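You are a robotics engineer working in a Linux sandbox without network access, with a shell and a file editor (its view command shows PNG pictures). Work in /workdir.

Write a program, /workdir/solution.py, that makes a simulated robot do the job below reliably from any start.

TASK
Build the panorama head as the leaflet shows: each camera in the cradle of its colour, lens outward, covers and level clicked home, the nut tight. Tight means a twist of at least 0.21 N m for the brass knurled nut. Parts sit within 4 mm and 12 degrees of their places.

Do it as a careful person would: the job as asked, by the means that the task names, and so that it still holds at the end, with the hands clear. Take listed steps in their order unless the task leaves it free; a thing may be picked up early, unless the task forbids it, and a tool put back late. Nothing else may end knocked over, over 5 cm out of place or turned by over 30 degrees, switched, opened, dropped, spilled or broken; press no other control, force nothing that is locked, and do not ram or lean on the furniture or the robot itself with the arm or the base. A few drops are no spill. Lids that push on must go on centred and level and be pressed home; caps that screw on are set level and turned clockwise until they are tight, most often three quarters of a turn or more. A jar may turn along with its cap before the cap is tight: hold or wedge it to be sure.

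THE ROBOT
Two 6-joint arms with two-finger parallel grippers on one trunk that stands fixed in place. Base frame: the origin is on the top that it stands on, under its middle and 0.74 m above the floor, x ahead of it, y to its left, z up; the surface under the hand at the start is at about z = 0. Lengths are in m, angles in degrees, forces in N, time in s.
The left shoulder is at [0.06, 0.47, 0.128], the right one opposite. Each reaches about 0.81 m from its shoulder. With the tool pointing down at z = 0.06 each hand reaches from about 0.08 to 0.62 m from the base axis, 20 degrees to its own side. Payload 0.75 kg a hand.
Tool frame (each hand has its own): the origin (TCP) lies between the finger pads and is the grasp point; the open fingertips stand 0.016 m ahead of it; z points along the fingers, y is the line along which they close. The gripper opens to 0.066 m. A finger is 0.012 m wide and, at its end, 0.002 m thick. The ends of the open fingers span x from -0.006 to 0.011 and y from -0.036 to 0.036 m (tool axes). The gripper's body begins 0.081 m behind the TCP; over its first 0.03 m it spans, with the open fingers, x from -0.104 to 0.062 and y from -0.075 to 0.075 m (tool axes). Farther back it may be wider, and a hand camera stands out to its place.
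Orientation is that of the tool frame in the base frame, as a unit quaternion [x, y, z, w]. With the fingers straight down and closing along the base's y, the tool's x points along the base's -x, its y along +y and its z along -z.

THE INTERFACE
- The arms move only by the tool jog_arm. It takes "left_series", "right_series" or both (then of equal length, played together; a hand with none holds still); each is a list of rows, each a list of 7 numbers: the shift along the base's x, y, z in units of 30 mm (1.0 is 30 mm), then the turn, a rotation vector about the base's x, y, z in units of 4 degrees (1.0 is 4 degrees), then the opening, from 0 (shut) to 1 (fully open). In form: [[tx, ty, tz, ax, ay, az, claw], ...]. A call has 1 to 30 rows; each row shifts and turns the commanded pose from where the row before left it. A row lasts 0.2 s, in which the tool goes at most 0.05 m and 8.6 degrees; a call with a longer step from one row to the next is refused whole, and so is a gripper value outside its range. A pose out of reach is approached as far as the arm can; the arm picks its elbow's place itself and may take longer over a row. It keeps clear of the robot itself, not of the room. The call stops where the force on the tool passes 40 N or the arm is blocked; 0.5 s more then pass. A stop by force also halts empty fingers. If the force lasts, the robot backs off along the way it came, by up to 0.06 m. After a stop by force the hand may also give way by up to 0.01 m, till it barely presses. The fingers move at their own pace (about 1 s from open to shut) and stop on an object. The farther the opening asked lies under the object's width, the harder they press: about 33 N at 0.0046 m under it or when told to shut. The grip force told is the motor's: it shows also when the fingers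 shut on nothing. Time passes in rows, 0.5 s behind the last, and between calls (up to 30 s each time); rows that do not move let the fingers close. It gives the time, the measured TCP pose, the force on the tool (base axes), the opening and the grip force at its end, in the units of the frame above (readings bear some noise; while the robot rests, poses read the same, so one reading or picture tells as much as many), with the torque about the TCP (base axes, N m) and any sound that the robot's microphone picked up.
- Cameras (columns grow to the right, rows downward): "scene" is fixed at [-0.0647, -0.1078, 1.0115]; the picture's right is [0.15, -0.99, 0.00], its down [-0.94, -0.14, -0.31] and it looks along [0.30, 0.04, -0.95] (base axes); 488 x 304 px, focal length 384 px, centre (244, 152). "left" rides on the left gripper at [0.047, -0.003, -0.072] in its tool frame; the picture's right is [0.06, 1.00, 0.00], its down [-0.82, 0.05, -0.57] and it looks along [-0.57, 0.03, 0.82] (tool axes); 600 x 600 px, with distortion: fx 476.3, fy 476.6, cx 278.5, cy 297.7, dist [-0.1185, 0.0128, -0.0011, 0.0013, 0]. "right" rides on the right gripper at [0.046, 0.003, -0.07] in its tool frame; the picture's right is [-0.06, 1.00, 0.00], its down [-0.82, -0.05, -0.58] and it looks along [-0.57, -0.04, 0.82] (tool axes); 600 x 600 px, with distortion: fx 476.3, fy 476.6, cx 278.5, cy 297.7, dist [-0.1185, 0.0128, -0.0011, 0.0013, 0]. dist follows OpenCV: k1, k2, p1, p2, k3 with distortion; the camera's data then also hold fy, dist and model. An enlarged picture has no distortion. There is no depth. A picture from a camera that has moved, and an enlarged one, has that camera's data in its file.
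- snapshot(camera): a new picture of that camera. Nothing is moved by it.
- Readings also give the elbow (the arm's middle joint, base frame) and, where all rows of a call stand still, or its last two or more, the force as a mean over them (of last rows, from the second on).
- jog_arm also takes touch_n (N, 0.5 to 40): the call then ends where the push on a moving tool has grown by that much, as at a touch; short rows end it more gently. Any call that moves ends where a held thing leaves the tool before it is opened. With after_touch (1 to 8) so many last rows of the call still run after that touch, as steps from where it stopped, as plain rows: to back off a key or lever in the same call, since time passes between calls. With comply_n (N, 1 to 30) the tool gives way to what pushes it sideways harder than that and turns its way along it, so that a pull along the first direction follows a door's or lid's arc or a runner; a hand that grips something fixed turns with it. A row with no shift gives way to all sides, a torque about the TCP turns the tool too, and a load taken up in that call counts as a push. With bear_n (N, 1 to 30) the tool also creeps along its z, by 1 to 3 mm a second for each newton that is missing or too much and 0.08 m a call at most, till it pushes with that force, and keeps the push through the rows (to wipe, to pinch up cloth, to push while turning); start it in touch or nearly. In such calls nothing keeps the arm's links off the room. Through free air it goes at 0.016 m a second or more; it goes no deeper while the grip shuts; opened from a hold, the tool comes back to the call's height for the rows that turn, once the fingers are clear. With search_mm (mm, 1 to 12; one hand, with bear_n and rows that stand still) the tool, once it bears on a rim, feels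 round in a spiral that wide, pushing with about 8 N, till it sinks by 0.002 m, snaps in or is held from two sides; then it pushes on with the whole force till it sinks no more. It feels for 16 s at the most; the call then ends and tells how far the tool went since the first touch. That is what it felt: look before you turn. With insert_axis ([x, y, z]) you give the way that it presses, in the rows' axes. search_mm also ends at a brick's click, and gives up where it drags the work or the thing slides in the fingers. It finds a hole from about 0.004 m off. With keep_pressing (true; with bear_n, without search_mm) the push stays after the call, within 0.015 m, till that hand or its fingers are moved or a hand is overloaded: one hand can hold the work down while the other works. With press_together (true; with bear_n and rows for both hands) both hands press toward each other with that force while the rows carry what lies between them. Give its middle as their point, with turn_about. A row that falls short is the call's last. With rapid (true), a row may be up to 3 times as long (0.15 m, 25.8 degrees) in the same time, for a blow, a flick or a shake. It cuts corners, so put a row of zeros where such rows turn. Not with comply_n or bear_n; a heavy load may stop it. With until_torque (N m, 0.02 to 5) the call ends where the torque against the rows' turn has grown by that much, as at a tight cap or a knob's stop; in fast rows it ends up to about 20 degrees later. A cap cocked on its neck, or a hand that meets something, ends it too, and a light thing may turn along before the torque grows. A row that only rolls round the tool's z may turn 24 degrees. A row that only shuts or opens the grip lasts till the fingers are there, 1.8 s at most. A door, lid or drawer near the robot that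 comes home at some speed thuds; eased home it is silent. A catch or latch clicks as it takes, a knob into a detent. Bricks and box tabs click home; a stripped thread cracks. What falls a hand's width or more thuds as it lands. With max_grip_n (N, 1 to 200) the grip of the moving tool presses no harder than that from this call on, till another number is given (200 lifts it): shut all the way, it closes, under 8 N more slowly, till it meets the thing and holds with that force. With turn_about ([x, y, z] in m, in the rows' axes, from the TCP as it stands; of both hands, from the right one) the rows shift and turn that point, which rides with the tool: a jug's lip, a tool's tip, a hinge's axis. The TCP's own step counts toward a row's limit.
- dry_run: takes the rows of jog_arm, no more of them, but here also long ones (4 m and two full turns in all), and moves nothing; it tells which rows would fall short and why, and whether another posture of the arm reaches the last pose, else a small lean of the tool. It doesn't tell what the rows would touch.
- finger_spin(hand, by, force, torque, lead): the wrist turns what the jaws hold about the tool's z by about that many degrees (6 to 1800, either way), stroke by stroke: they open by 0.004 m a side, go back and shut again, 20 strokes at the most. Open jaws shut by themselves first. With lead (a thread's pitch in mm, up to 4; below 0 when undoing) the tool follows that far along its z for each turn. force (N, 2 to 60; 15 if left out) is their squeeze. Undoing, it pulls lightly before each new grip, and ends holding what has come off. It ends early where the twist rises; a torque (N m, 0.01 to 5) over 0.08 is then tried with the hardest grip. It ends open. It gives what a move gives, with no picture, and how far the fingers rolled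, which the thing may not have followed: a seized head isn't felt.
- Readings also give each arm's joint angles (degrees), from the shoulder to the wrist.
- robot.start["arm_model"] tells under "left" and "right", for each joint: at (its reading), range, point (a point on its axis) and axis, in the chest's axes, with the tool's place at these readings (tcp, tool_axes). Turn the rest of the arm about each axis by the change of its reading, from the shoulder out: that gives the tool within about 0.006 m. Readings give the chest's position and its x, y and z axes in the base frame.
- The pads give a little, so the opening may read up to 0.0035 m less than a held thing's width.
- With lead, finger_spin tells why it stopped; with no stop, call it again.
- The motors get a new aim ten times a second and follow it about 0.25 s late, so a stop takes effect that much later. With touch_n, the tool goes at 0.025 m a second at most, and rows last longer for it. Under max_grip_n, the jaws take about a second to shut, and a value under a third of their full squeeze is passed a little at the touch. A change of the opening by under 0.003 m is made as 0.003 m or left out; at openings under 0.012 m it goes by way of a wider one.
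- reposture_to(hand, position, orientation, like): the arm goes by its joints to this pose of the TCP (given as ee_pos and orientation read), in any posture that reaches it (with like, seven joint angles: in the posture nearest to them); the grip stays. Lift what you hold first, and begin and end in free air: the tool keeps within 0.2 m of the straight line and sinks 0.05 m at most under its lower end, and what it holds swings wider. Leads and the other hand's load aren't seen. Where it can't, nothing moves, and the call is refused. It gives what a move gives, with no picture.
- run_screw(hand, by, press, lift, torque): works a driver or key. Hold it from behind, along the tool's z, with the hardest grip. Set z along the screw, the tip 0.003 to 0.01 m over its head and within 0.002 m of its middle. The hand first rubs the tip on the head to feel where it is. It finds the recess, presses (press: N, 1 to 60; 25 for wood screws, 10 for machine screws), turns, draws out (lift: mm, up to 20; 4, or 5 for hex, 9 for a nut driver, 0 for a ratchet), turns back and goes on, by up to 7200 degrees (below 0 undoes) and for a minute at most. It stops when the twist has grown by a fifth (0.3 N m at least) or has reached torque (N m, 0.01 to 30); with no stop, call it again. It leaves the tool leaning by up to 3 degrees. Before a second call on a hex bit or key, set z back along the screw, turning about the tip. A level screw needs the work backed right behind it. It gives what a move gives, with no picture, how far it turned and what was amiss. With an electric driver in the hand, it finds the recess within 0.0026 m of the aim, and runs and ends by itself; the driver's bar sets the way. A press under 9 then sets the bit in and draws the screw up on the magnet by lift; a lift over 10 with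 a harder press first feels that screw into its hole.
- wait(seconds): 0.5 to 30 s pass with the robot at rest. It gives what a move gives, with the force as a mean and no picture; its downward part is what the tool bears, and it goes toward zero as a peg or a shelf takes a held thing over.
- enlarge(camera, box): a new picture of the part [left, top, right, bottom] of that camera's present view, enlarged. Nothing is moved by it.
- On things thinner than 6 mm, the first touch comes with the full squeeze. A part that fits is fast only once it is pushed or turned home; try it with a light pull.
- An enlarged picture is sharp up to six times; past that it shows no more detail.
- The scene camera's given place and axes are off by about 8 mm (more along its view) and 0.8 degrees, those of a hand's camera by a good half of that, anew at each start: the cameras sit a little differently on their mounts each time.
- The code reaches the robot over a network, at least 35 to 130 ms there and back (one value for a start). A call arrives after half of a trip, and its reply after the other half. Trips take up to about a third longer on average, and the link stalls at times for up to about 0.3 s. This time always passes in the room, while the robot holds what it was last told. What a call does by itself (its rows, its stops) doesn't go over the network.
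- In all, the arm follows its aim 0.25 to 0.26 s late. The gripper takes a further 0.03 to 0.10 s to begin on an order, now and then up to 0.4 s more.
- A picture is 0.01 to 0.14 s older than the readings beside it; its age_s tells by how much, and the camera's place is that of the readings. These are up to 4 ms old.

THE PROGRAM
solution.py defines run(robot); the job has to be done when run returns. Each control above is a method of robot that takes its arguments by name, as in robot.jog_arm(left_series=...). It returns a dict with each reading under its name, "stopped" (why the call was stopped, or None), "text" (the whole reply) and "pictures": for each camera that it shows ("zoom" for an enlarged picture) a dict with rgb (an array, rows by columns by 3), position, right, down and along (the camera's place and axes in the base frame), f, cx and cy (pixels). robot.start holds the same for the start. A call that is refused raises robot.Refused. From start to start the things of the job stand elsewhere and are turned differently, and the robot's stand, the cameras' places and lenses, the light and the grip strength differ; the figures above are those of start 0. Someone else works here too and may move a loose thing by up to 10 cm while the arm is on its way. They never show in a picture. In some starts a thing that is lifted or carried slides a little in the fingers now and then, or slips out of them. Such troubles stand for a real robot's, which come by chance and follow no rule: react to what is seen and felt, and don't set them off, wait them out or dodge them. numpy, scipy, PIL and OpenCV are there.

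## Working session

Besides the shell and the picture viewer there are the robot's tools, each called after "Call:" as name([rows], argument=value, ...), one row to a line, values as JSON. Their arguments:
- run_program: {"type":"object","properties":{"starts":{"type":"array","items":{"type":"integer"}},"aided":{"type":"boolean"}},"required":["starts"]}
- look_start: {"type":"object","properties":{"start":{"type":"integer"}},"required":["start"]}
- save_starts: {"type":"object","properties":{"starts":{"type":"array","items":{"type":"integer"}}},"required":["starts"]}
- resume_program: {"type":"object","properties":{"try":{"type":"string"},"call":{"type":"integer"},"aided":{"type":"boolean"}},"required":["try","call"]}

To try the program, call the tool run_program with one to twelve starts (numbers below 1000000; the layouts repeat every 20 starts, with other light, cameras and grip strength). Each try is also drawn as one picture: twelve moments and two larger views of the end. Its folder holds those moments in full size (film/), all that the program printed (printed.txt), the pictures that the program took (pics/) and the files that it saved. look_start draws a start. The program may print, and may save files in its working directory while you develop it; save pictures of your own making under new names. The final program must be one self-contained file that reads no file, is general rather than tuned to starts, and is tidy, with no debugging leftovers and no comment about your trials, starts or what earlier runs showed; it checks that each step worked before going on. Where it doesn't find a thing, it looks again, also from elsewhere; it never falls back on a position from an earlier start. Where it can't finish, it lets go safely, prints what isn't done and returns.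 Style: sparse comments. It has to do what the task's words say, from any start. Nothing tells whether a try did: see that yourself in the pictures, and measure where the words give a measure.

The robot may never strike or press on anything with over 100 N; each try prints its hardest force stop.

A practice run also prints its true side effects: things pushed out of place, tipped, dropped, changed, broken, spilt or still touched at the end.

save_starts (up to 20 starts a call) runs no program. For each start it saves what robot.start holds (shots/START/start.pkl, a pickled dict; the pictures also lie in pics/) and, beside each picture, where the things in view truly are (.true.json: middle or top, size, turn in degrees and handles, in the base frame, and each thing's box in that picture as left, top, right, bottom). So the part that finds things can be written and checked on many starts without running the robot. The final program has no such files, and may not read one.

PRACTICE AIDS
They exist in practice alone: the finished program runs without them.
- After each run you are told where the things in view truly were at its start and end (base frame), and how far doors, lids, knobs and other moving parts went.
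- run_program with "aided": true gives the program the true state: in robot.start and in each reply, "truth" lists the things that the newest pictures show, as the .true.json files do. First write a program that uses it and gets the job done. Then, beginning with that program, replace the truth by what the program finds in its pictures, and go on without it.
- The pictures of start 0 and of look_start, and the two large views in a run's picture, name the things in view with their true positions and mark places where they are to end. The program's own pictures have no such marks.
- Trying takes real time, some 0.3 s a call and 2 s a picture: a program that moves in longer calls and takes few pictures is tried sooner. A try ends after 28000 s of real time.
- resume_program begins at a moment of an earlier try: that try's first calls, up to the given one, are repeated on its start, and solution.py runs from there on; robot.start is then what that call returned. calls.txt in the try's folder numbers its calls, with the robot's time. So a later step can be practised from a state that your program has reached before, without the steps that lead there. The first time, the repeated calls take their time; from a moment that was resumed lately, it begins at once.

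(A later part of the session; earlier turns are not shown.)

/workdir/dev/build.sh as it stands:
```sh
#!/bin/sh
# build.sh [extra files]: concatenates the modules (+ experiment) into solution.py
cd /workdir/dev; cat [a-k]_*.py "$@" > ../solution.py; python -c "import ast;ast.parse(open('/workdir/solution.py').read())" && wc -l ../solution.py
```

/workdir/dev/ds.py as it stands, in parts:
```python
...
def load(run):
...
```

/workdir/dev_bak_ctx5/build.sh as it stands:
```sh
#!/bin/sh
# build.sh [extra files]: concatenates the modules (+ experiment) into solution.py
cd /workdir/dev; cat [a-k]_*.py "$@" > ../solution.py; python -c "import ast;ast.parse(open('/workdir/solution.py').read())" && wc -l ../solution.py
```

```bash
cd /workdir/dev; cat i_bench.py; grep -n "STEP" ../runs/023_start8/notes.txt | tail -22 | head -12; echo "RESUME = ('023_start8', 480)" > y.py; sh build.sh x_common.py y.py
```

```text
# ------------------------------------------------------ moving and looking

SEARCH_ORDER = [KINDS[name] for name in [colour + " camera" for colour in COLOURS]
                + ["clamp", "cell", "nut", "cover", "level", "tube"]]


class Bench:
    """Moves the arms about over the table and keeps the scene up to date."""

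    def __init__(self, robot):
        self.robot = robot
        self.arms = [Arm(robot, "left"), Arm(robot, "right")]
        self.scene = Scene(self.arms)
        self.unsure = []

    def held(self, arm):
        return next((thing for thing in self.scene.things if thing.parent is arm), None)

    def travel(self, arm, goal, alone=True):
        """Rises by the shoulder, crosses above everything and sinks to the joint angles."""
        if goal is None:
            raise Setback("a pose is out of reach")
        if alone:
            self.park(self.arms[arm is self.arms[0]])
        thing = self.held(arm)
        points = hand_points(arm.opening)[0][::5]
        if thing:
            points = np.vstack([points, thing.corners(thing.local)])
        first, last = (raised(arm, q, points, CRUISE) for q in (arm.q, goal))
        lever = np.array([0.5, 0.5, 0.4, 0.3, 0.3, 0.2])
        path = []
        for a, b, pace in ((arm.q, first, 0.025), (first, last, 0.028 if thing else 0.04), (last, goal, 0.02)):
            if np.abs(b - a).max() > 0.01 * DEG:
                leg = a + np.outer(eased(int(1.3 * np.abs((b - a) * lever).max() / pace) + 3), b - a)
                path += [raised(arm, q, points, CRUISE) for q in leg] if b is last else list(leg)
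        if path:
            arm.follow(path)

    def park(self, arm):
        q = arm.solve(pose([0.26, 0.42 * arm.side, 0.2], pointing(0, 10 * DEG)))
        if np.abs(q - arm.q)[:3].max() > 8 * DEG:
            self.travel(arm, q, alone=False)

    def viewpoints(self, arm, target, leans, low):
        """Joint angles from which the camera sees a point, clear of the fingers."""
        turns = [rot(lean * DEG * rz(way) @ EX) for lean in leans for way in np.arange(8 if lean else 1) * 45 * DEG]
        tools = np.array([viewpoint(target, distance, R @ pointing(heading * DEG))
                          for R in turns for heading in range(0, 360, 30) for distance in (0.24, 0.3)])
        obstacles, points = self.scene.obstacles(), hand_points(OPENING)[0][::9]
        return [q for q, T in zip(arm.model.rough_joints(tools), tools) if posture_cost(q) < 4
                and apply(T, points)[:, 2].min() > low and obstacles.clearance(apply(T, points)) > 0.03]

    def lookouts(self, arm):
        """Postures high over the table, and how well each shows each point of it."""
        obstacles, points = self.scene.obstacles(), hand_points(OPENING)[0][::9]
        fingers = Backdrop([(mesh, inv(arm.model.mount) @ pose([6 * MM, side * 27 * MM, 0]))
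                            for side, mesh in FINGERS.items()])
        options = []
        for waist, shoulder, elbow, lean, roll in itertools.product(
                range(-15, 106, 15), (-35, -20, 0, 15, 30), (40, 60, 80, 100), (0, 20, 40), range(-150, 151, 50)):
            q = np.radians([-arm.side * waist, shoulder, elbow, 0, 180 - lean - shoulder - elbow, roll])
            if posture_cost(q) <= 2:
                T = arm.model.tool(q)
                hand = apply(T, points)
                if hand[:, 2].min() > 0.17 and obstacles.clearance(hand) > 0.03:
                    options.append((q, coverage(T @ arm.model.mount, fingers)))
        return [np.array(column) for column in zip(*options)]

    def survey(self, need, count):
        """Yields pictures, taken by the empty hands, of the places that most need looking at."""
        arms = sorted((arm for arm in self.arms if not self.held(arm)), key=lambda arm: abs(arm.T[1, 3]))
        need = need * (self.scene.obstacles().distances(TABLE)[:4].min(0) > 0)
        for arm in arms:
            side = np.clip(0.5 + arm.side * TABLE[:, 1] / 0.2, 0, 1) if len(arms) > 1 else 1.0
            share = count if arm is arms[-1] else round(count * (need * side).sum() / need.sum())
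            count -= share
            angles, cover = self.lookouts(arm) if share else (None, None)
            for _ in range(share):
                best = (cover @ (need * side) / (1 + 0.1 * np.abs(angles - arm.q).max(1))).argmax()
                self.travel(arm, angles[best])
                if arm.claw < 1:
                    arm.grip(OPENING)
                need *= 1 - 0.7 * cover[best]
                cover[np.abs(angles - angles[best])[:, :5].max(1) < 12 * DEG] *= 0.5
                yield arm.look()

    def sight_head(self):
        """The head's rough pose, from the fixed camera or, failing that, from the hands'."""
        for arm in self.arms:
            self.park(arm)
        picture = self.robot.snapshot(camera="scene")["pictures"]["scene"]
        head, score = find_head([View(picture, white_balance(picture["rgb"]))])
        views = self.survey(np.exp(-(TABLE[:, 1] / 0.2) ** 2), 8)
        while score < 0.5 and (view := next(views, None)):
            head, score = max((head, score), find_head([view]), key=lambda found: found[1])
        note("head sighted", score, head[:3, 3] / MM)
        return head

    def calibrate(self):
        """Views the head from many sides with each hand, and so learns where the hands truly are."""
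        survey, views = Survey(self.arms, self.sight_head()), []
        self.scene.leaflet = easel([survey.head[0, 3] + 0.11, 0])
        weight, prior = np.linalg.inv(spread(0.5 * MM, 0.15 * DEG)), np.linalg.inv(spread(0.02, 5 * DEG))

        def worth(q):
            J = survey.expect(arm, q)[1]
            gain = np.linalg.slogdet(np.eye(6) + weight @ J @ survey.covariance @ J.T)[1]
            tried = sum(view.arm is arm and norm(view.q - q) < 25 * DEG for view in views)
            return gain - 0.3 * np.abs(q - arm.q).max() - 10 * tried

        # The first hand looks once more at the end, in case the head was moved between the two.
        for arm, wanted in zip(self.arms * 2, (6, 7, 7)):
            misses = 0
            while (good := sum(owner is arm for owner, _, _ in survey.sightings)) < wanted:
                leans, low = ((0, 15, 30), 0.15) if good else ((0, 10, 20), 0.18)
                self.travel(arm, max(self.viewpoints(arm, survey.head[:3, 3] + [0, 0, 0.02], leans, low), key=worth, default=None))
                view = arm.look()
                start = survey.expect(arm, view.q)[0] if good > 1 else inv(view.at) @ find_head([view])[0]
                fit = fit_pose(view, [(HEAD, np.eye(4))], start, prior, self.scene.bodies(view), (30, 16, 8, 4, 3), 700)
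                views.append(view)
                note("sighting", arm.name, fit.found, survey.surprise(arm, view.q, fit))
                if fit.found > 0.7 and survey.surprise(arm, view.q, fit) < 60:
                    survey.add(arm, view.q, fit)
                    misses = 0
                elif (misses := misses + 1) == 3:
                    raise Setback("the head did not stay in sight")
        note("plausible", sum(norm(arm.model.values / Calibration.SPREAD) ** 2 for arm in self.arms))
        if sum(norm(arm.model.values / Calibration.SPREAD) ** 2 for arm in self.arms) > 100:
            raise Setback("the sightings of the head disagree")
        self.scene.head = Thing(HEAD_KIND, survey.head)
        for view in views:
            view.tool = view.arm.model.tool(view.q)
            view.at = view.tool @ view.arm.model.mount
        return views

    def lose(self, thing):
        self.scene.things.remove(thing)
        self.unsure.append(thing.middle)

    def missing(self):
        known = [thing.kind for thing in self.scene.things]
        counts = {kind: (3 if kind.name in ("cell", "cover") else 1) - known.count(kind) for kind in SEARCH_ORDER}
        return {kind: count for kind, count in counts.items() if count}

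    def take_stock(self, views, least, whole, step=None):
        """Checks the known things against pictures and finds the missing ones, in the step's seat, too."""
        scene, search = self.scene, Search(self.scene, views)
        note("stock", len(views), least, views=views)
        if whole:
            scene.leaflet = find_leaflet(views)[0] or scene.leaflet
            search.find_trays()
        filled = [thing.kind.name.split()[0] for thing in scene.things if thing.parent is scene.head]
        sure = not search.misses(scene.head, FLAT) or search.find_head(filled)
        for thing in [thing for thing in scene.things if thing.parent is None]:
            if search.misses(thing, 2 * NEAR):
                self.lose(thing)
        if step and step.kind in self.missing():
            thing = Thing(step.kind, step.goal)
            if (search.shows(thing, spread(3 * MM, 8 * DEG), 6 * MM) or 0) > 0.7:
                scene.things.append(thing)
        for thing in scene.standing():
            search.hide(thing)
        for kind, count in self.missing().items():
            self.unsure += search.find(kind, count, least)
        note("stock taken", sure, *[kind.name for kind in self.missing()])
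        if sure and not self.missing():
            self.unsure = []

    def search(self, step):
        """Looks round the unsure places, and ever wider, until all things are accounted for."""
        views = []
        for radius, count, least in ((0.08, 3, 0.6), (0.16, 6, 0.55), (None, 12, 0.47)):
            if radius is None or self.unsure:
                need = np.ones(len(TABLE)) if radius is None else np.max(
                    [np.exp(-np.linalg.norm((TABLE - place)[:, :2] / radius, axis=1) ** 2) for place in self.unsure], 0)
                views += self.survey(need, count)
                self.take_stock(views, least, radius is None, step)
                if not self.unsure and not self.missing():
                    break
        self.unsure = []
128: 174 STEP the green camera 1 t=387 cpu=51
147: 197 STEP the red camera 1 t=433 cpu=53
169: 231 STEP the blue camera's cell 1 t=489 cpu=55
179: 251 STEP the blue camera's cell 2 t=533 cpu=63
200: 276 STEP the green camera's cell 1 t=587 cpu=76
221: 299 STEP the red camera's cell 1 t=630 cpu=77
242: 325 STEP the blue camera's cover 1 t=676 cpu=79
266: 359 STEP the green camera's cover 1 t=735 cpu=80
290: 390 STEP the red camera's cover 1 t=782 cpu=81
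314: 421 STEP the clamp 1 t=842 cpu=82
340: 480 STEP the nut 1 t=959 cpu=88
353: 497 STEP the nut 2 t=992 cpu=89
2425 ../solution.py
```

Call:
resume_program(try="023_start8", call=480, aided=true)

```text
start 8: the program ran to its end; ended at 1365 s after 203 calls; force stops 0; side effects: none; picture: runs/024_start8/film.png
truly, at the start (base frame, m): round steel head middle [0.411, -0.006, 0.052], turned 86.0 degrees; red mini camera middle [0.291, 0.262, 0.026], turned 127.0 degrees; yellow power cell middle [0.22, 0.162, 0.017], turned 119.0 degrees; green mini camera middle [0.39, 0.292, 0.026], turned 92.0 degrees; yellow power cell middle [0.448, 0.116, 0.017], turned 179.0 degrees; blue mini camera middle [0.471, 0.246, 0.026], turned 119.0 degrees; yellow power cell middle [0.397, 0.222, 0.021], turned -61.0 degrees; silver spacer tube middle [0.333, -0.155, 0.033], turned 12.0 degrees; orange three-armed clamp middle [0.453, -0.251, 0.013], turned 155.0 degrees; black cell cover middle [0.276, -0.169, 0.011], turned -90.0 degrees; black cell cover middle [0.143, -0.2, 0.007], turned -14.0 degrees; black cell cover middle [0.168, -0.303, 0.007], turned 137.0 degrees; brass knurled nut middle [0.317, -0.319, 0.012], turned 57.0 degrees; white bubble level middle [0.348, -0.249, 0.015], turned 43.0 degrees; green clamp parts tray middle [0.368, -0.235, 0.005], turned -90.0 degrees; green camera tray middle [0.368, 0.235, 0.007], turned -90.0 degrees
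truly, at the end (base frame, m): round steel head middle [0.413, -0.014, 0.052], turned 77.0 degrees; red mini camera middle [0.466, -0.027, 0.036], turned 77.0 degrees; green mini camera middle [0.397, 0.038, 0.036], turned -163.0 degrees; yellow power cell middle [0.376, -0.052, 0.05], turned 137.0 degrees; blue mini camera middle [0.375, -0.054, 0.036], turned -43.0 degrees; yellow power cell middle [0.397, 0.034, 0.05], turned -163.0 degrees; silver spacer tube middle [0.412, -0.014, 0.043], turned -6.0 degrees; orange three-armed clamp middle [0.409, -0.002, 0.081], turned -163.0 degrees; black cell cover middle [0.397, 0.035, 0.065], turned 17.0 degrees; black cell cover middle [0.377, -0.052, 0.065], turned -43.0 degrees; black cell cover middle [0.463, -0.026, 0.065], turned 76.0 degrees; brass knurled nut middle [0.413, -0.014, 0.098], turned -156.0 degrees; white bubble level middle [0.458, 0.034, 0.025], turned 63.0 degrees; towel middle [0.351, 0.515, 0.029], its own corners [[0.446, 0.472, 0.005], [0.413, 0.564, 0.001], [0.267, 0.523, 0.001], [0.308, 0.459, 0.001]], 29% lying open; teal t-shirt middle [0.357, -0.556, 0.032], its own corners (two of the hem, then the upper outer ends) [[0.343, -0.471, 0.002], [0.361, -0.548, 0.001], [0.259, -0.604, 0.001], [0.431, -0.499, 0.001]], the middle of its top edge [0.329, -0.646, 0.002], 21% lying open; green camera tray middle [0.368, 0.235, 0.007], turned -90.0 degrees
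The panorama head is built.
```

```bash
cd /workdir; cut -c1-170 runs/024_start8/notes.txt | head -120
```

```text
 480 STEP the nut 1 t=0 cpu=0
 480 PLAN the nut right 9.32 False 0.92 30.0mm
 483 twins nut lead 0.12 3.35/0.95 2.47/0.47
 483 inspect #0 nut found 0.95/0 [ 1.  -0.3  0.5  0.2 -0.3 -0. ]
 484 approach [-0.9 -1.   2.2  0.1  0.1  0.2] [1.6 1.3 3.3]
 485 approach [-0.9 -1.6  1.8 -0.1  0.2  0. ] [1.2 0.2 3.4]
 489 settled 0.80 [-0.4  0.3 -0.8  0.2 -0.1  0.2] [-0.9 -0.4  2.6]
 490 grip 29.1mm 30.0mm
 494 in hand #1 nut found 0.91/146 [-0.3  0.2 -0.3  0.4 -0.1  0. ]
 494 head #2 head found 0.70/107 [ 2.   1.1  0.4  0.   0.  -0.5]
 494 base #3 clamp found 0.67/98 [ 0.3 -0.2 -0.1 -0.  -0.1  0.4]
 496 in hand #4 nut found 0.93/143 [-0. -0. -0.  0.  0.  0.]
 496 head #5 head found 0.73/104 [ 0.  -0.1 -0.3  0.  -0.  -0.1]
 496 base #6 clamp found 0.71/87 [-0.   0.  -0.1 -0.  -0.  -0. ]
 501 aimed 0.97 12.1mm [   0.4   -0.2   12.1    8.5    5.9 -149.2]
 502 entered 7.2mm [  -1.4    0.4    7.2    7.6    6.1 -149.3] [-4.  -5.1 -1.2]
 504 engaging 3.3mm [-2.3  1.8  3.3] [5.  8.  2.8] 0.57
 506 engaging 0.4mm [ 0.3 -0.7  0.4] [6.  5.  3.2] 0.11
 508 engaging -0.5mm [ 0.  -0.2 -0.5] [5.5 6.3 6.5] 0.12
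 510 engaging -3.0mm [ 0.5  0.5 -3. ] [4.7 6.6 8.5] 0.30
 512 engaging -6.5mm [ 1.4  2.1 -6.5] [1.4 2.9 2.5] 0.57
 513 pulled -6.6mm [ 2.6  3.8 -9.8]
 517 twins nut lead 1.01 5.56/0.94 3.84/0.31
 517 after #7 nut found 0.94/0 [-0.2  0.3  0.3 -0.7  0.2 -0. ]
 517 STEP the nut 2 t=1022 cpu=2
 521 head #8 head found 0.77/133 [-0.3 -0.3 -0.   0.  -0.  -0.2]
 521 base #9 clamp found 0.66/92 [-0.1  0.  -0.1  0.  -0.1  0.1]
 521 nut #10 nut found 0.79/155 [ 0.3 -0.1  0.2  0.2  1.3 -0. ]
 524 regrip 0.89 [ 1.4  0.3  0.4  0.4 -0.2 -0. ] 29.2mm 7.0mm
 526 stroke 154.98 0.47 0.79 [ 1.9  3.4 -0.2] [ -79.4 -548.6 -165.3   -0.8    7.9   22.4]
 529 head #11 head found 0.78/120 [ 0.2  0.1  0.  -0.  -0.  -0.1]
 529 base #12 clamp found 0.64/83 [-0.1 -0.  -0.1  0.  -0.1  0.1]
 529 nut #13 nut found 0.85/156 [ 0.5 -0.1  0.5 -0.   1.7 -0. ]
 534 regrip 3.59 [-0.8 -0.6 -3.7  0.3  0.3  0. ] 29.4mm 6.2mm
 536 stroke 155.18 0.88 0.84 [ 0.  -0.8 -1.9] [ 197.6 -180.2  131.7    8.4    8.5    6.8]
 539 head #14 head found 0.74/121 [ 0.7 -1.4  0.   0.  -0.  -1.1]
 539 base #15 clamp found 0.64/83 [-0.1  0.  -0.1  0.  -0.1 -0. ]
 539 nut #16 nut found 0.87/158 [ 0.5 -0.1  0.2 -0.   1.8 -0. ]
 544 regrip 3.06 [-2.5 -1.6 -3.  -0.   0.7  0. ] 29.4mm 5.2mm
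 546 stroke 155.44 0.74 0.42 [-2.  -6.  -0.3] [542.6  48.1 643.9  23.7 -39.1   2.8]
 549 head #17 head found 0.13/116 [-0.5 -1.3 -0.   0.   0.  -0.1]
 549 TROUBLE Setback('the head is not where it was')
 549 STEP the nut 3 t=1089 cpu=2
 560 stock 3 0.60 #18..20
 560 shows head 0.31 [-2.2 -2.5 -0.   0.  -0.  -0. ]
 560 shows head 0.67 [-0.  -0.   0.1 -0.   0.  -0. ]
 560 stock taken True
 564 head #21 head found 0.74/133 [ 0.4 -0.1 -0.2 -0.   0.  -0. ]
 564 base #22 clamp found 0.68/96 [ 0.1 -0.  -0.  -0.  -0.  -0.2]
 564 nut #23 nut found 0.75/160 [ 0.4 -0.   0.2 -0.1  1.6 -0. ]
 570 regrip 1.91 [ 0.6  0.1  2.7 -0.1  0.2  0. ] 29.2mm 4.4mm
 572 stroke 155.36 0.71 0.48 [1.7 2.7 9.3] [-101.6  502.4  698.9    0.1  -21.7   -0.1]
 575 head #24 head found 0.73/114 [ 0.2  0.1  0.3 -0.  -0.   0. ]
 575 base #25 clamp found 0.79/86 [-0.1 -0.  -0.  -0.   0.1  0.1]
 575 nut #26 nut found 0.90/155 [ 0.5 -0.   0.1 -0.2  1.4 -0. ]
 578 regrip 0.51 [ 0.1 -0.2 -0.8 -0.2  0.8 -0. ] 29.2mm 3.4mm
 580 stroke 155.54 0.57 0.43 [-0.6 -1.8  0. ] [  80.   -69.5 1151.2    8.3   -2.2   -7.7]
 583 head #27 head found 0.75/110 [ 0.2 -0.5  0.1 -0.  -0.  -0.3]
 583 base #28 clamp found 0.80/85 [ 0.   0.  -0.  -0.   0.  -0.1]
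 583 nut #29 nut found 0.93/154 [ 0.5 -0.1  0.  -0.2  1.4 -0. ]
 585 regrip 0.68 [-0.  -0.4 -0.4 -0.4  1.   0. ] 29.2mm 2.3mm
 587 stroke 154.98 0.54 0.79 [2.1 2.4 3.4] [ 158.8 -308.3 1293.8    2.5  -34.8   10.8]
 590 head #30 head found 0.79/108 [ 0.2  0.3 -0.2 -0.  -0.   0. ]
 590 base #31 clamp found 0.77/86 [-0.  0. -0.  0.  0. -0.]
 590 nut #32 nut found 0.92/152 [ 0.5 -0.1 -0.  -0.3  1.3 -0. ]
 595 regrip 3.05 [1.5 0.3 0.7 0.1 0.7 0.1] 29.2mm 1.2mm
 598 stroke 155.26 0.61 0.86 [ 0.2 -0.6 -0. ] [  31.6 -200.8  284.9   19.9  -21.3   14.9]
 601 head #33 head found 0.77/104 [-0.3  0.1 -0.   0.  -0.  -0. ]
 601 base #34 clamp found 0.83/84 [-0. -0. -0.  0.  0. -0.]
 601 nut #35 nut found 0.89/159 [ 0.5 -0.   0.1 -0.3  1.3 -0. ]
 606 regrip 1.67 [-0.6 -1.1  2.6 -0.7  1.2  0.2] 29.2mm 0.2mm
 608   ~ stopped in row 8 (right hand): the torque grew by the amount asked; the commanded pose is now the measured one
 608 stroke -87.19 1.00 1.43 [-3.  -2.  -0.4] [   0.  1497.6  460.     0.7    0.9    0. ]
 610 firm -85.41 3.91
 611 firm -80.75 1.24
 612 firm -76.59 1.73
 613 firm -72.93 2.21
 614 firm -69.12 2.96
 615 firm -65.13 2.82
 616 firm -60.08 0.92
 617 firm -56.67 2.15
 618   ~ stopped in row 3 (right hand): the held thing left the tool; the commanded pose is now the measured one
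 618 TROUBLE Setback('the right arm was stopped: stopped in row 3 (right hand): the held thing left the tool; the commanded pose is now the measured one')
 618 STEP the nut 4 t=1221 cpu=7
 623 head #36 head found 0.08/131 [ 0.6 -0.1 -0.1  0.   0.  -0.1]
 623 TROUBLE Setback('the head is not where it was')
 623 STEP the nut 5 t=1232 cpu=7
 634 stock 3 0.60 #37..39
 634 shows head 0.14 [0. 0. 0. 0. 0. 0.]
 634 shows head 0.66 [-0.  -0.   0.1 -0.   0.   0. ]
 634 stock taken True
 638 head #40 head found 0.81/142 [ 0.6  0.1 -0.3 -0.   0.   0.1]
 638 base #41 clamp found 0.81/93 [-0.1  0.  -0.1 -0.  -0.  -0.1]
 638 nut #42 nut found 0.85/151 [ 0.4 -0.1 -0.1 -0.   1.6 -0. ]
 644 regrip 2.93 [-1.  -0.8 -2.8  0.7 -0.5  0.1] 28.6mm 0.0mm
 646   ~ stopped in row 15 (right hand): the held thing left the tool; the commanded pose is now the measured one
 646 TROUBLE Setback('the right arm was stopped: stopped in row 15 (right hand): the held thing left the tool; the commanded pose is now the measured one')
 646 STEP the nut 6 t=1286 cpu=11
 652 head #43 head found 0.09/129 [ 0.3  0.  -0.  -0.   0.   0. ]
 652 TROUBLE Setback('the head is not where it was')
 652 STEP the nut 7 t=1298 cpu=11
 663 stock 3 0.60 #44..46
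 663 shows head 0.13 [0. 0. 0. 0. 0. 0.]
 663 shows head 0.68 [-0. -0.  0. -0.  0. -0.]
 663 stock taken True
 667 head #47 head found 0.72/127 [ 0.7 -0.3  0.1  0.   0.   0.1]
 667 base #48 clamp found 0.77/91 [ 0.   0.  -0.   0.   0.   0.1]
 667 nut #49 nut found 0.85/154 [ 0.3 -0.1  0.2 -0.2  1.5 -0. ]
 673 regrip 2.98 [-1.1 -1.  -3.4  1.5  0.8  0.2] 29.6mm 0.3mm
 675   ~ stopped in row 3 (right hand): the torque grew by the amount asked; the commanded pose is now the measured one
 675 stroke -135.40 0.50 0.41 [-7.3 -9.  -1.5] [   0.  1473.1  465.     0.6    1.3    0. ]
 677 firm -134.29 4.96
 681 head #50 head found 0.74/137 [-0.1  0.2 -0.1 -0.   0.  -0.1]
 681 base #51 clamp found 0.52/79 [ 0.2 -0.  -0.   0.  -0.  -0.1]
 681 nut #52 nut found 0.83/157 [ 0.4 -0.1  0.   0.3  1.2 -0. ]
 683 END 
```

View /workdir/runs/024_start8/film.png

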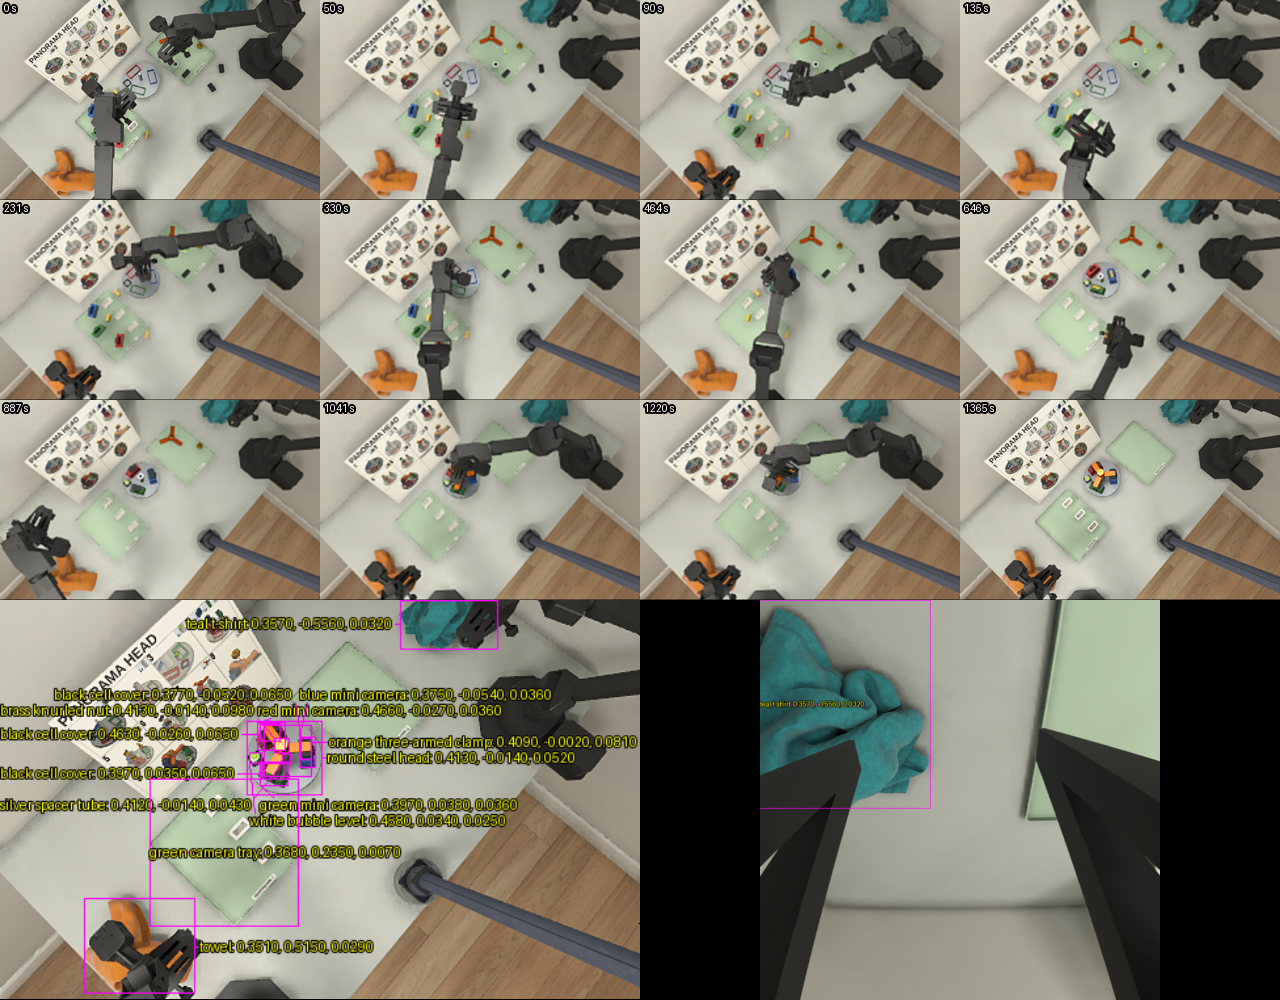

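```bash
cd /workdir/dev; grep -n -i -A7 "clamp\|nut" c_shapes.py | head -50; grep -n "^PAD\|^CRUISE\|^FLAT\|^NEAR" *_*.py; python - <<'E'
import pickle,numpy as np
d=pickle.load(open('../runs/024_start8/log.pkl','rb'))
for i,(n,k,r) in enumerate(d['calls']):
    c=i+d['first']+1
    if c in (526,536,546,598,607,608,609,610,611,612,613,614,615,616,617,618,645,646,674,675,676,677,678):
        print(c,n,len(k.get('right_series',[])),r.get('right_moment'),r.get('right_joint angles')[-1],r.get('right_opening'),r.get('right_grasp_force'))
print(d['calls'][608-481][2]['text'][:700])
t=[x for x in d['calls'][-8][2].get('truth',[]) or [] if 'nut' in str(x)]
print(t)
E
```

```text
44:def clamp_mesh():
45-    a = np.arange(24) * 15 * DEG
46-    radius = 6.8 / np.cos((a - 30 * DEG) % (60 * DEG) - 30 * DEG)
47-    bore = [np.c_[radius * np.cos(a), radius * np.sin(a), np.full(24, z)] for z in (18, 0)]
48-    hub = loft(turned((0, 30), (18, 30), count=24) + bore, ["orange", "orange", "bore", "orange"], hollow=True)
49-    arm = block(54, 21.9, 4.8, (0, 0), (5.4, 0), (5.9, 0.5))
50-    return Mesh(hub, *[loft(arm, "orange", pose(R=rz((30 + k * 120) * DEG)) @ pose([36 * MM, 0, 0])) for k in range(3)])
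51-
--
73:NUT = Mesh(loft(turned((0, 20), (4, 20), (4, 28), (5, 30), (14.8, 30), (16, 27.6), (16, 8.6), (0, 8.6)),
74-                ["knurl"] * 5 + ["brass", "bore", "brass"], hollow=True))
75:CLAMP = clamp_mesh()
76-CAMERAS = {colour: camera_mesh(colour) for colour in COLOURS}
77-TRAYS = {"camera tray": tray_mesh(HOLDERS), "parts tray": tray_mesh([])}
78-FINGERS = {1: Mesh(loft(finger_mesh(), "finger")),
79-           -1: Mesh(loft(np.array(finger_mesh())[:, ::-1] * [1, -1, 1], "finger"))}
f_scene.py:5:PAD = np.array([3.5, 0, 11]) * MM
g_find.py:83:FLAT = spread(np.array([4, 4, 0.5]) * MM, np.array([0.1, 0.1, 3]) * DEG)
g_find.py:84:NEAR = spread(np.array([2, 2, 0.5]) * MM, np.array([1, 1, 3]) * DEG)
h_plan.py:5:CRUISE = 0.13
526 jog_arm 18 [-0.11, 0.06, 0.07] 155.0 0.0286 18.1
536 jog_arm 18 [0.05, 0.01, 0.09] 155.1 0.0287 18.5
546 jog_arm 18 [-0.28, 0.22, 0.02] 155.4 0.0286 15.6
598 jog_arm 3 [0.07, -0.16, 0.09] 155.3 0.0286 18.0
607 jog_arm 3 [-0.09, -0.02, 0.14] -146.2 0.0292 17.1
608 jog_arm 30 [0.07, -0.07, -0.14] -87.2 0.0287 16.0
609 jog_arm 2 [0.14, 0.02, -0.13] -87.4 0.0284 30.2
610 jog_arm 3 [-0.27, 0.27, 0.38] -85.5 0.0284 29.5
611 jog_arm 3 [-0.16, 0.29, 0.12] -80.7 0.0279 28.8
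612 jog_arm 3 [0.04, 0.11, 0.18] -76.6 0.0274 27.0
613 jog_arm 3 [0.22, 0.0, 0.24] -72.9 0.027 26.1
614 jog_arm 3 [-0.02, 0.19, 0.3] -69.1 0.0269 25.2
615 jog_arm 3 [0.24, -0.16, 0.3] -65.2 0.0267 25.6
616 jog_arm 3 [0.03, 0.2, 0.1] -60.2 0.0218 30.1
617 jog_arm 3 [0.25, 0.04, 0.24] -56.8 0.0209 27.6
618 jog_arm 3 [-0.06, 0.04, -0.04] -52.4 0.0 21.4
645 jog_arm 3 [0.01, -0.1, 0.32] -146.3 0.0287 18.0
646 jog_arm 30 [0.11, -0.04, 0.0] -14.6 0.0 7.6
674 jog_arm 3 [-0.02, -0.22, 0.04] -146.0 0.0294 16.8
675 jog_arm 30 [0.06, -0.08, -0.04] -135.5 0.0294 16.6
676 jog_arm 2 [0.06, 0.02, -0.08] -135.8 0.0289 30.1
677 jog_arm 3 [-0.12, -0.21, 0.48] -134.3 0.0289 30.3
678 jog_arm 2 [0.06, -0.09, -0.02] -132.6 0.0439 0.0
time: 1208.7
left_ee_pos: [0.2621, 0.4207, 0.2021]
left_orientation: [-0.009, 0.994, 0.003, 0.105]
left_ft_force: [-0.4, -0.2, -0.7]
left_moment: [0.0, -0.04, 0.03]
left_opening: 0.066
left_grasp_force: 0.0
left_joint angles: [17.6, -36.8, 0.0, 128.1, -4.1, 77.3, 19.1]
left_elbow: [-0.066, 0.5102, 0.4039]
right_ee_pos: [0.4056, -0.0081, 0.1141]
right_orientation: [0.942, -0.334, 0.027, -0.022]
right_ft_force: [-3.0, -2.0, -0.4]
right_moment: [0.07, -0.07, -0.14]
right_opening: 0.0287
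right_grasp_force: 16.0
right_joint angles: [54.0, 49.9, 0.0, 32.9, -2.3, 93.9, -87.2]
right_elbow: [0.2169, -0.2531, 0.276]
right joints allow a turn about the tool's z of: [260.0, -80.0]
chest position: [0.000
[{'name': 'brass knurled nut', 'centre': [0.413, -0.014, 0.098], 'size': [0.03, 0.03, 0.016], 'yaw': -155.0, 'tilt': 0, 'foot_top_z': [0.09, 0.106]}]
```

```bash
cd /workdir/dev; sed -n '/^class Scene/,$p' f_scene.py
```

```text
class Scene:
    """What is known of the things on the table."""

    def __init__(self, arms):
        self.arms, self.head, self.things, self.trays = arms, None, [], []
        self.leaflet, self.mirages = easel([0.55, 0]), []
        self.fixtures = [solid((0, 0, 500), (120, 120, 1000), 60)]
        self.walls = [solid((0, y, 0), (2000, 200, 2000)) for y in (-740, 740)] + [solid((780, 0, 0), (200, 2000, 2000))]
        self.fixtures += [solid((*arm.shoulder[:2] / MM, 80), (170, 170, 160), 85) for arm in arms]

    def standing(self, without=()):
        return [thing for thing in [self.head] + self.trays + self.things
                if thing is not None and thing not in without and thing.parent not in self.arms]

    def obstacles(self, without=()):
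        things = [part for thing in self.standing(without) for part in thing.solids()]
        return Obstacles(self.fixtures + [self.leaflet] + self.walls + things)

    def bodies(self, view, without=(), around=None):
        """Meshes and their poses in the camera's frame; with around, only those that may overlap that ball."""
        eye = inv(view.at)
        bodies = [(thing.kind.mesh, eye @ thing.T) for thing in [self.head] + self.trays + self.things
                  if thing is not None and thing not in without and thing.parent in (None, self.head, view.arm)]
        bodies += [(mesh, eye @ view.tool @ pose([0, side * view.opening / 2, 0])) for side, mesh in FINGERS.items()]
        if around is None:
            return bodies
        centre, radius = apply(eye, around[0]), around[1]

        def overlaps(mesh, T):
            other = apply(T, mesh.centre)
            apart = math.acos(np.clip(unit(other) @ unit(centre), -1, 1))
            return apart < math.asin(min(1, mesh.radius / norm(other))) + math.asin(min(1, radius / norm(centre)))
        return [body for body in bodies if overlaps(*body)]

    def fit(self, view, thing, doubt, wide=4 * MM, start=None):
        """Fits a thing, and what is mounted on it, to a picture. Returns its pose in the room and the fit."""
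        mounted = [other for other in self.things if other.parent is thing]
        members = [(thing.kind.mesh, np.eye(4))] + [(other.kind.mesh, other.local) for other in mounted]
        eye, middle = inv(view.at), apply(thing.T if start is None else start, thing.kind.mesh.centre)
        frame = turned_by(eye)
        scale = view.f / max(0.05, apply(eye, middle)[2])
        last = max(3.0, 0.8 * MM * scale * bool(mounted))
        reaches = [max(last, min(48.0, wide * scale))]
        while reaches[-1] > last + 1:
            reaches.append(max(last, reaches[-1] / 2))
        fit = fit_pose(view, members, eye @ thing.T, frame @ np.linalg.inv(doubt) @ frame.T,
                       self.bodies(view, mounted + [thing], (middle, thing.kind.mesh.radius + wide)), reaches + [last],
                       600 if thing.kind.mesh.radius > 0.08 else 220, None if start is None else eye @ start)
        T = view.at @ fit.T
        if thing.kind.round:
            T = T @ pose(R=rz(-rotvec(inv(thing.T) @ T)[2]))
        return T, fit

    def fuse(self, views, thing, doubt, wide):
        """Fits a thing to several pictures in turn; returns the share of its outline that they show."""
        for view in views:
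            T, fit = self.fit(view, thing, doubt, wide)
            if fit.found > 0.45:
                thing.put(T, thing.parent)
                frame = turned_by(view.at)
                doubt = np.linalg.inv(np.linalg.inv(doubt) + frame @ fit.information @ frame.T / 2)
        fits = [self.fit(view, thing, spread(0.4 * MM, 0.3 * DEG), 0)[1] for view in views]
        return sum(fit.found * fit.points for fit in fits) / (sum(fit.points for fit in fits) + 5)

    def colouring(self, views, thing):
        """How much colour the pictures show where the thing, as it lies, is coloured, for each of its pixels."""
        mesh, total, count = thing.kind.mesh, 0.0, 1
        for view in views:
            T = inv(view.at) @ thing.T
            corners = view.project(apply(T, mesh.verts))
            uv = np.dstack(np.meshgrid(*np.linspace(corners.min(0), corners.max(0), 56).T))
            others = self.bodies(view, [thing], (thing.middle, mesh.radius))
            _, paints, body = Backdrop([(mesh, T)] + others).cast(view.rays(uv.reshape(-1, 2)))
            own = (body == 0) & view.inside(uv).ravel()
            if own.sum() > 100:
                rgb, paints = view.sample(uv).reshape(-1, 3)[own], paints[own]
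                paint = PAINTS[mesh.labels.min()]
                logs, chroma = np.log(rgb + 10), np.array(CHROMA.get(paint, (1, 0)))
                colour = np.clip((logs[:, ::2] - logs[:, 1:2]) @ chroma / (chroma @ chroma), 0, 1.1) - 0.55
                shade = rgb.max(1) / np.percentile(rgb.max(1), 85)
                bore, black = paints == PAINT["bore"], paints == PAINT["black"]
                total += 0.5 * np.clip(3 - 5 * shade[bore], -1, 1).sum()
                if paint in CHROMA:
                    total += colour[(paints < len(CHROMA)) | bore].sum() + 0.8 * np.clip(2 - 5 * shade[black], -1, 1).sum()
                count += own.sum()
        return total / count

    def untwin(self, views, thing, doubt, wide, margin):
        """Like fuse, but also tries the poses that look much the same. These have to beat the lead won so far."""
        options = []
        for k, local in enumerate([thing.twin(R) for R in [UP] + thing.kind.twins]):
            thing.local = local
            found = self.fuse(views, thing, doubt, wide)
            merit = found + 8 * self.colouring(views, thing) - 0.15 * (tilt_of(thing.T) > 150 * DEG)
            options.append((merit + (k == 0) * (thing.lead + margin), found, thing.local))
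        note("twins", thing.kind.name, "lead %.2f" % (thing.lead + margin), *["%.2f/%.2f" % option[:2] for option in options])
        options.sort(key=lambda option: -option[0])
        merit, found, thing.local = options[0]
        thing.lead = max(0.0, merit - options[min(1, len(options) - 1)][0] - margin)
        return found

    def floor(self, xy):
        """The height of the flat surface under a point."""
        for tray in self.trays:
            if (np.abs(apply(inv(tray.T), [*xy, 0])[:2]) < [0.1, 0.13]).all():
                return TRAY_FLOOR
        return DECK if norm(xy - self.head.T[:2, 3]) < 0.087 else 0.0
```

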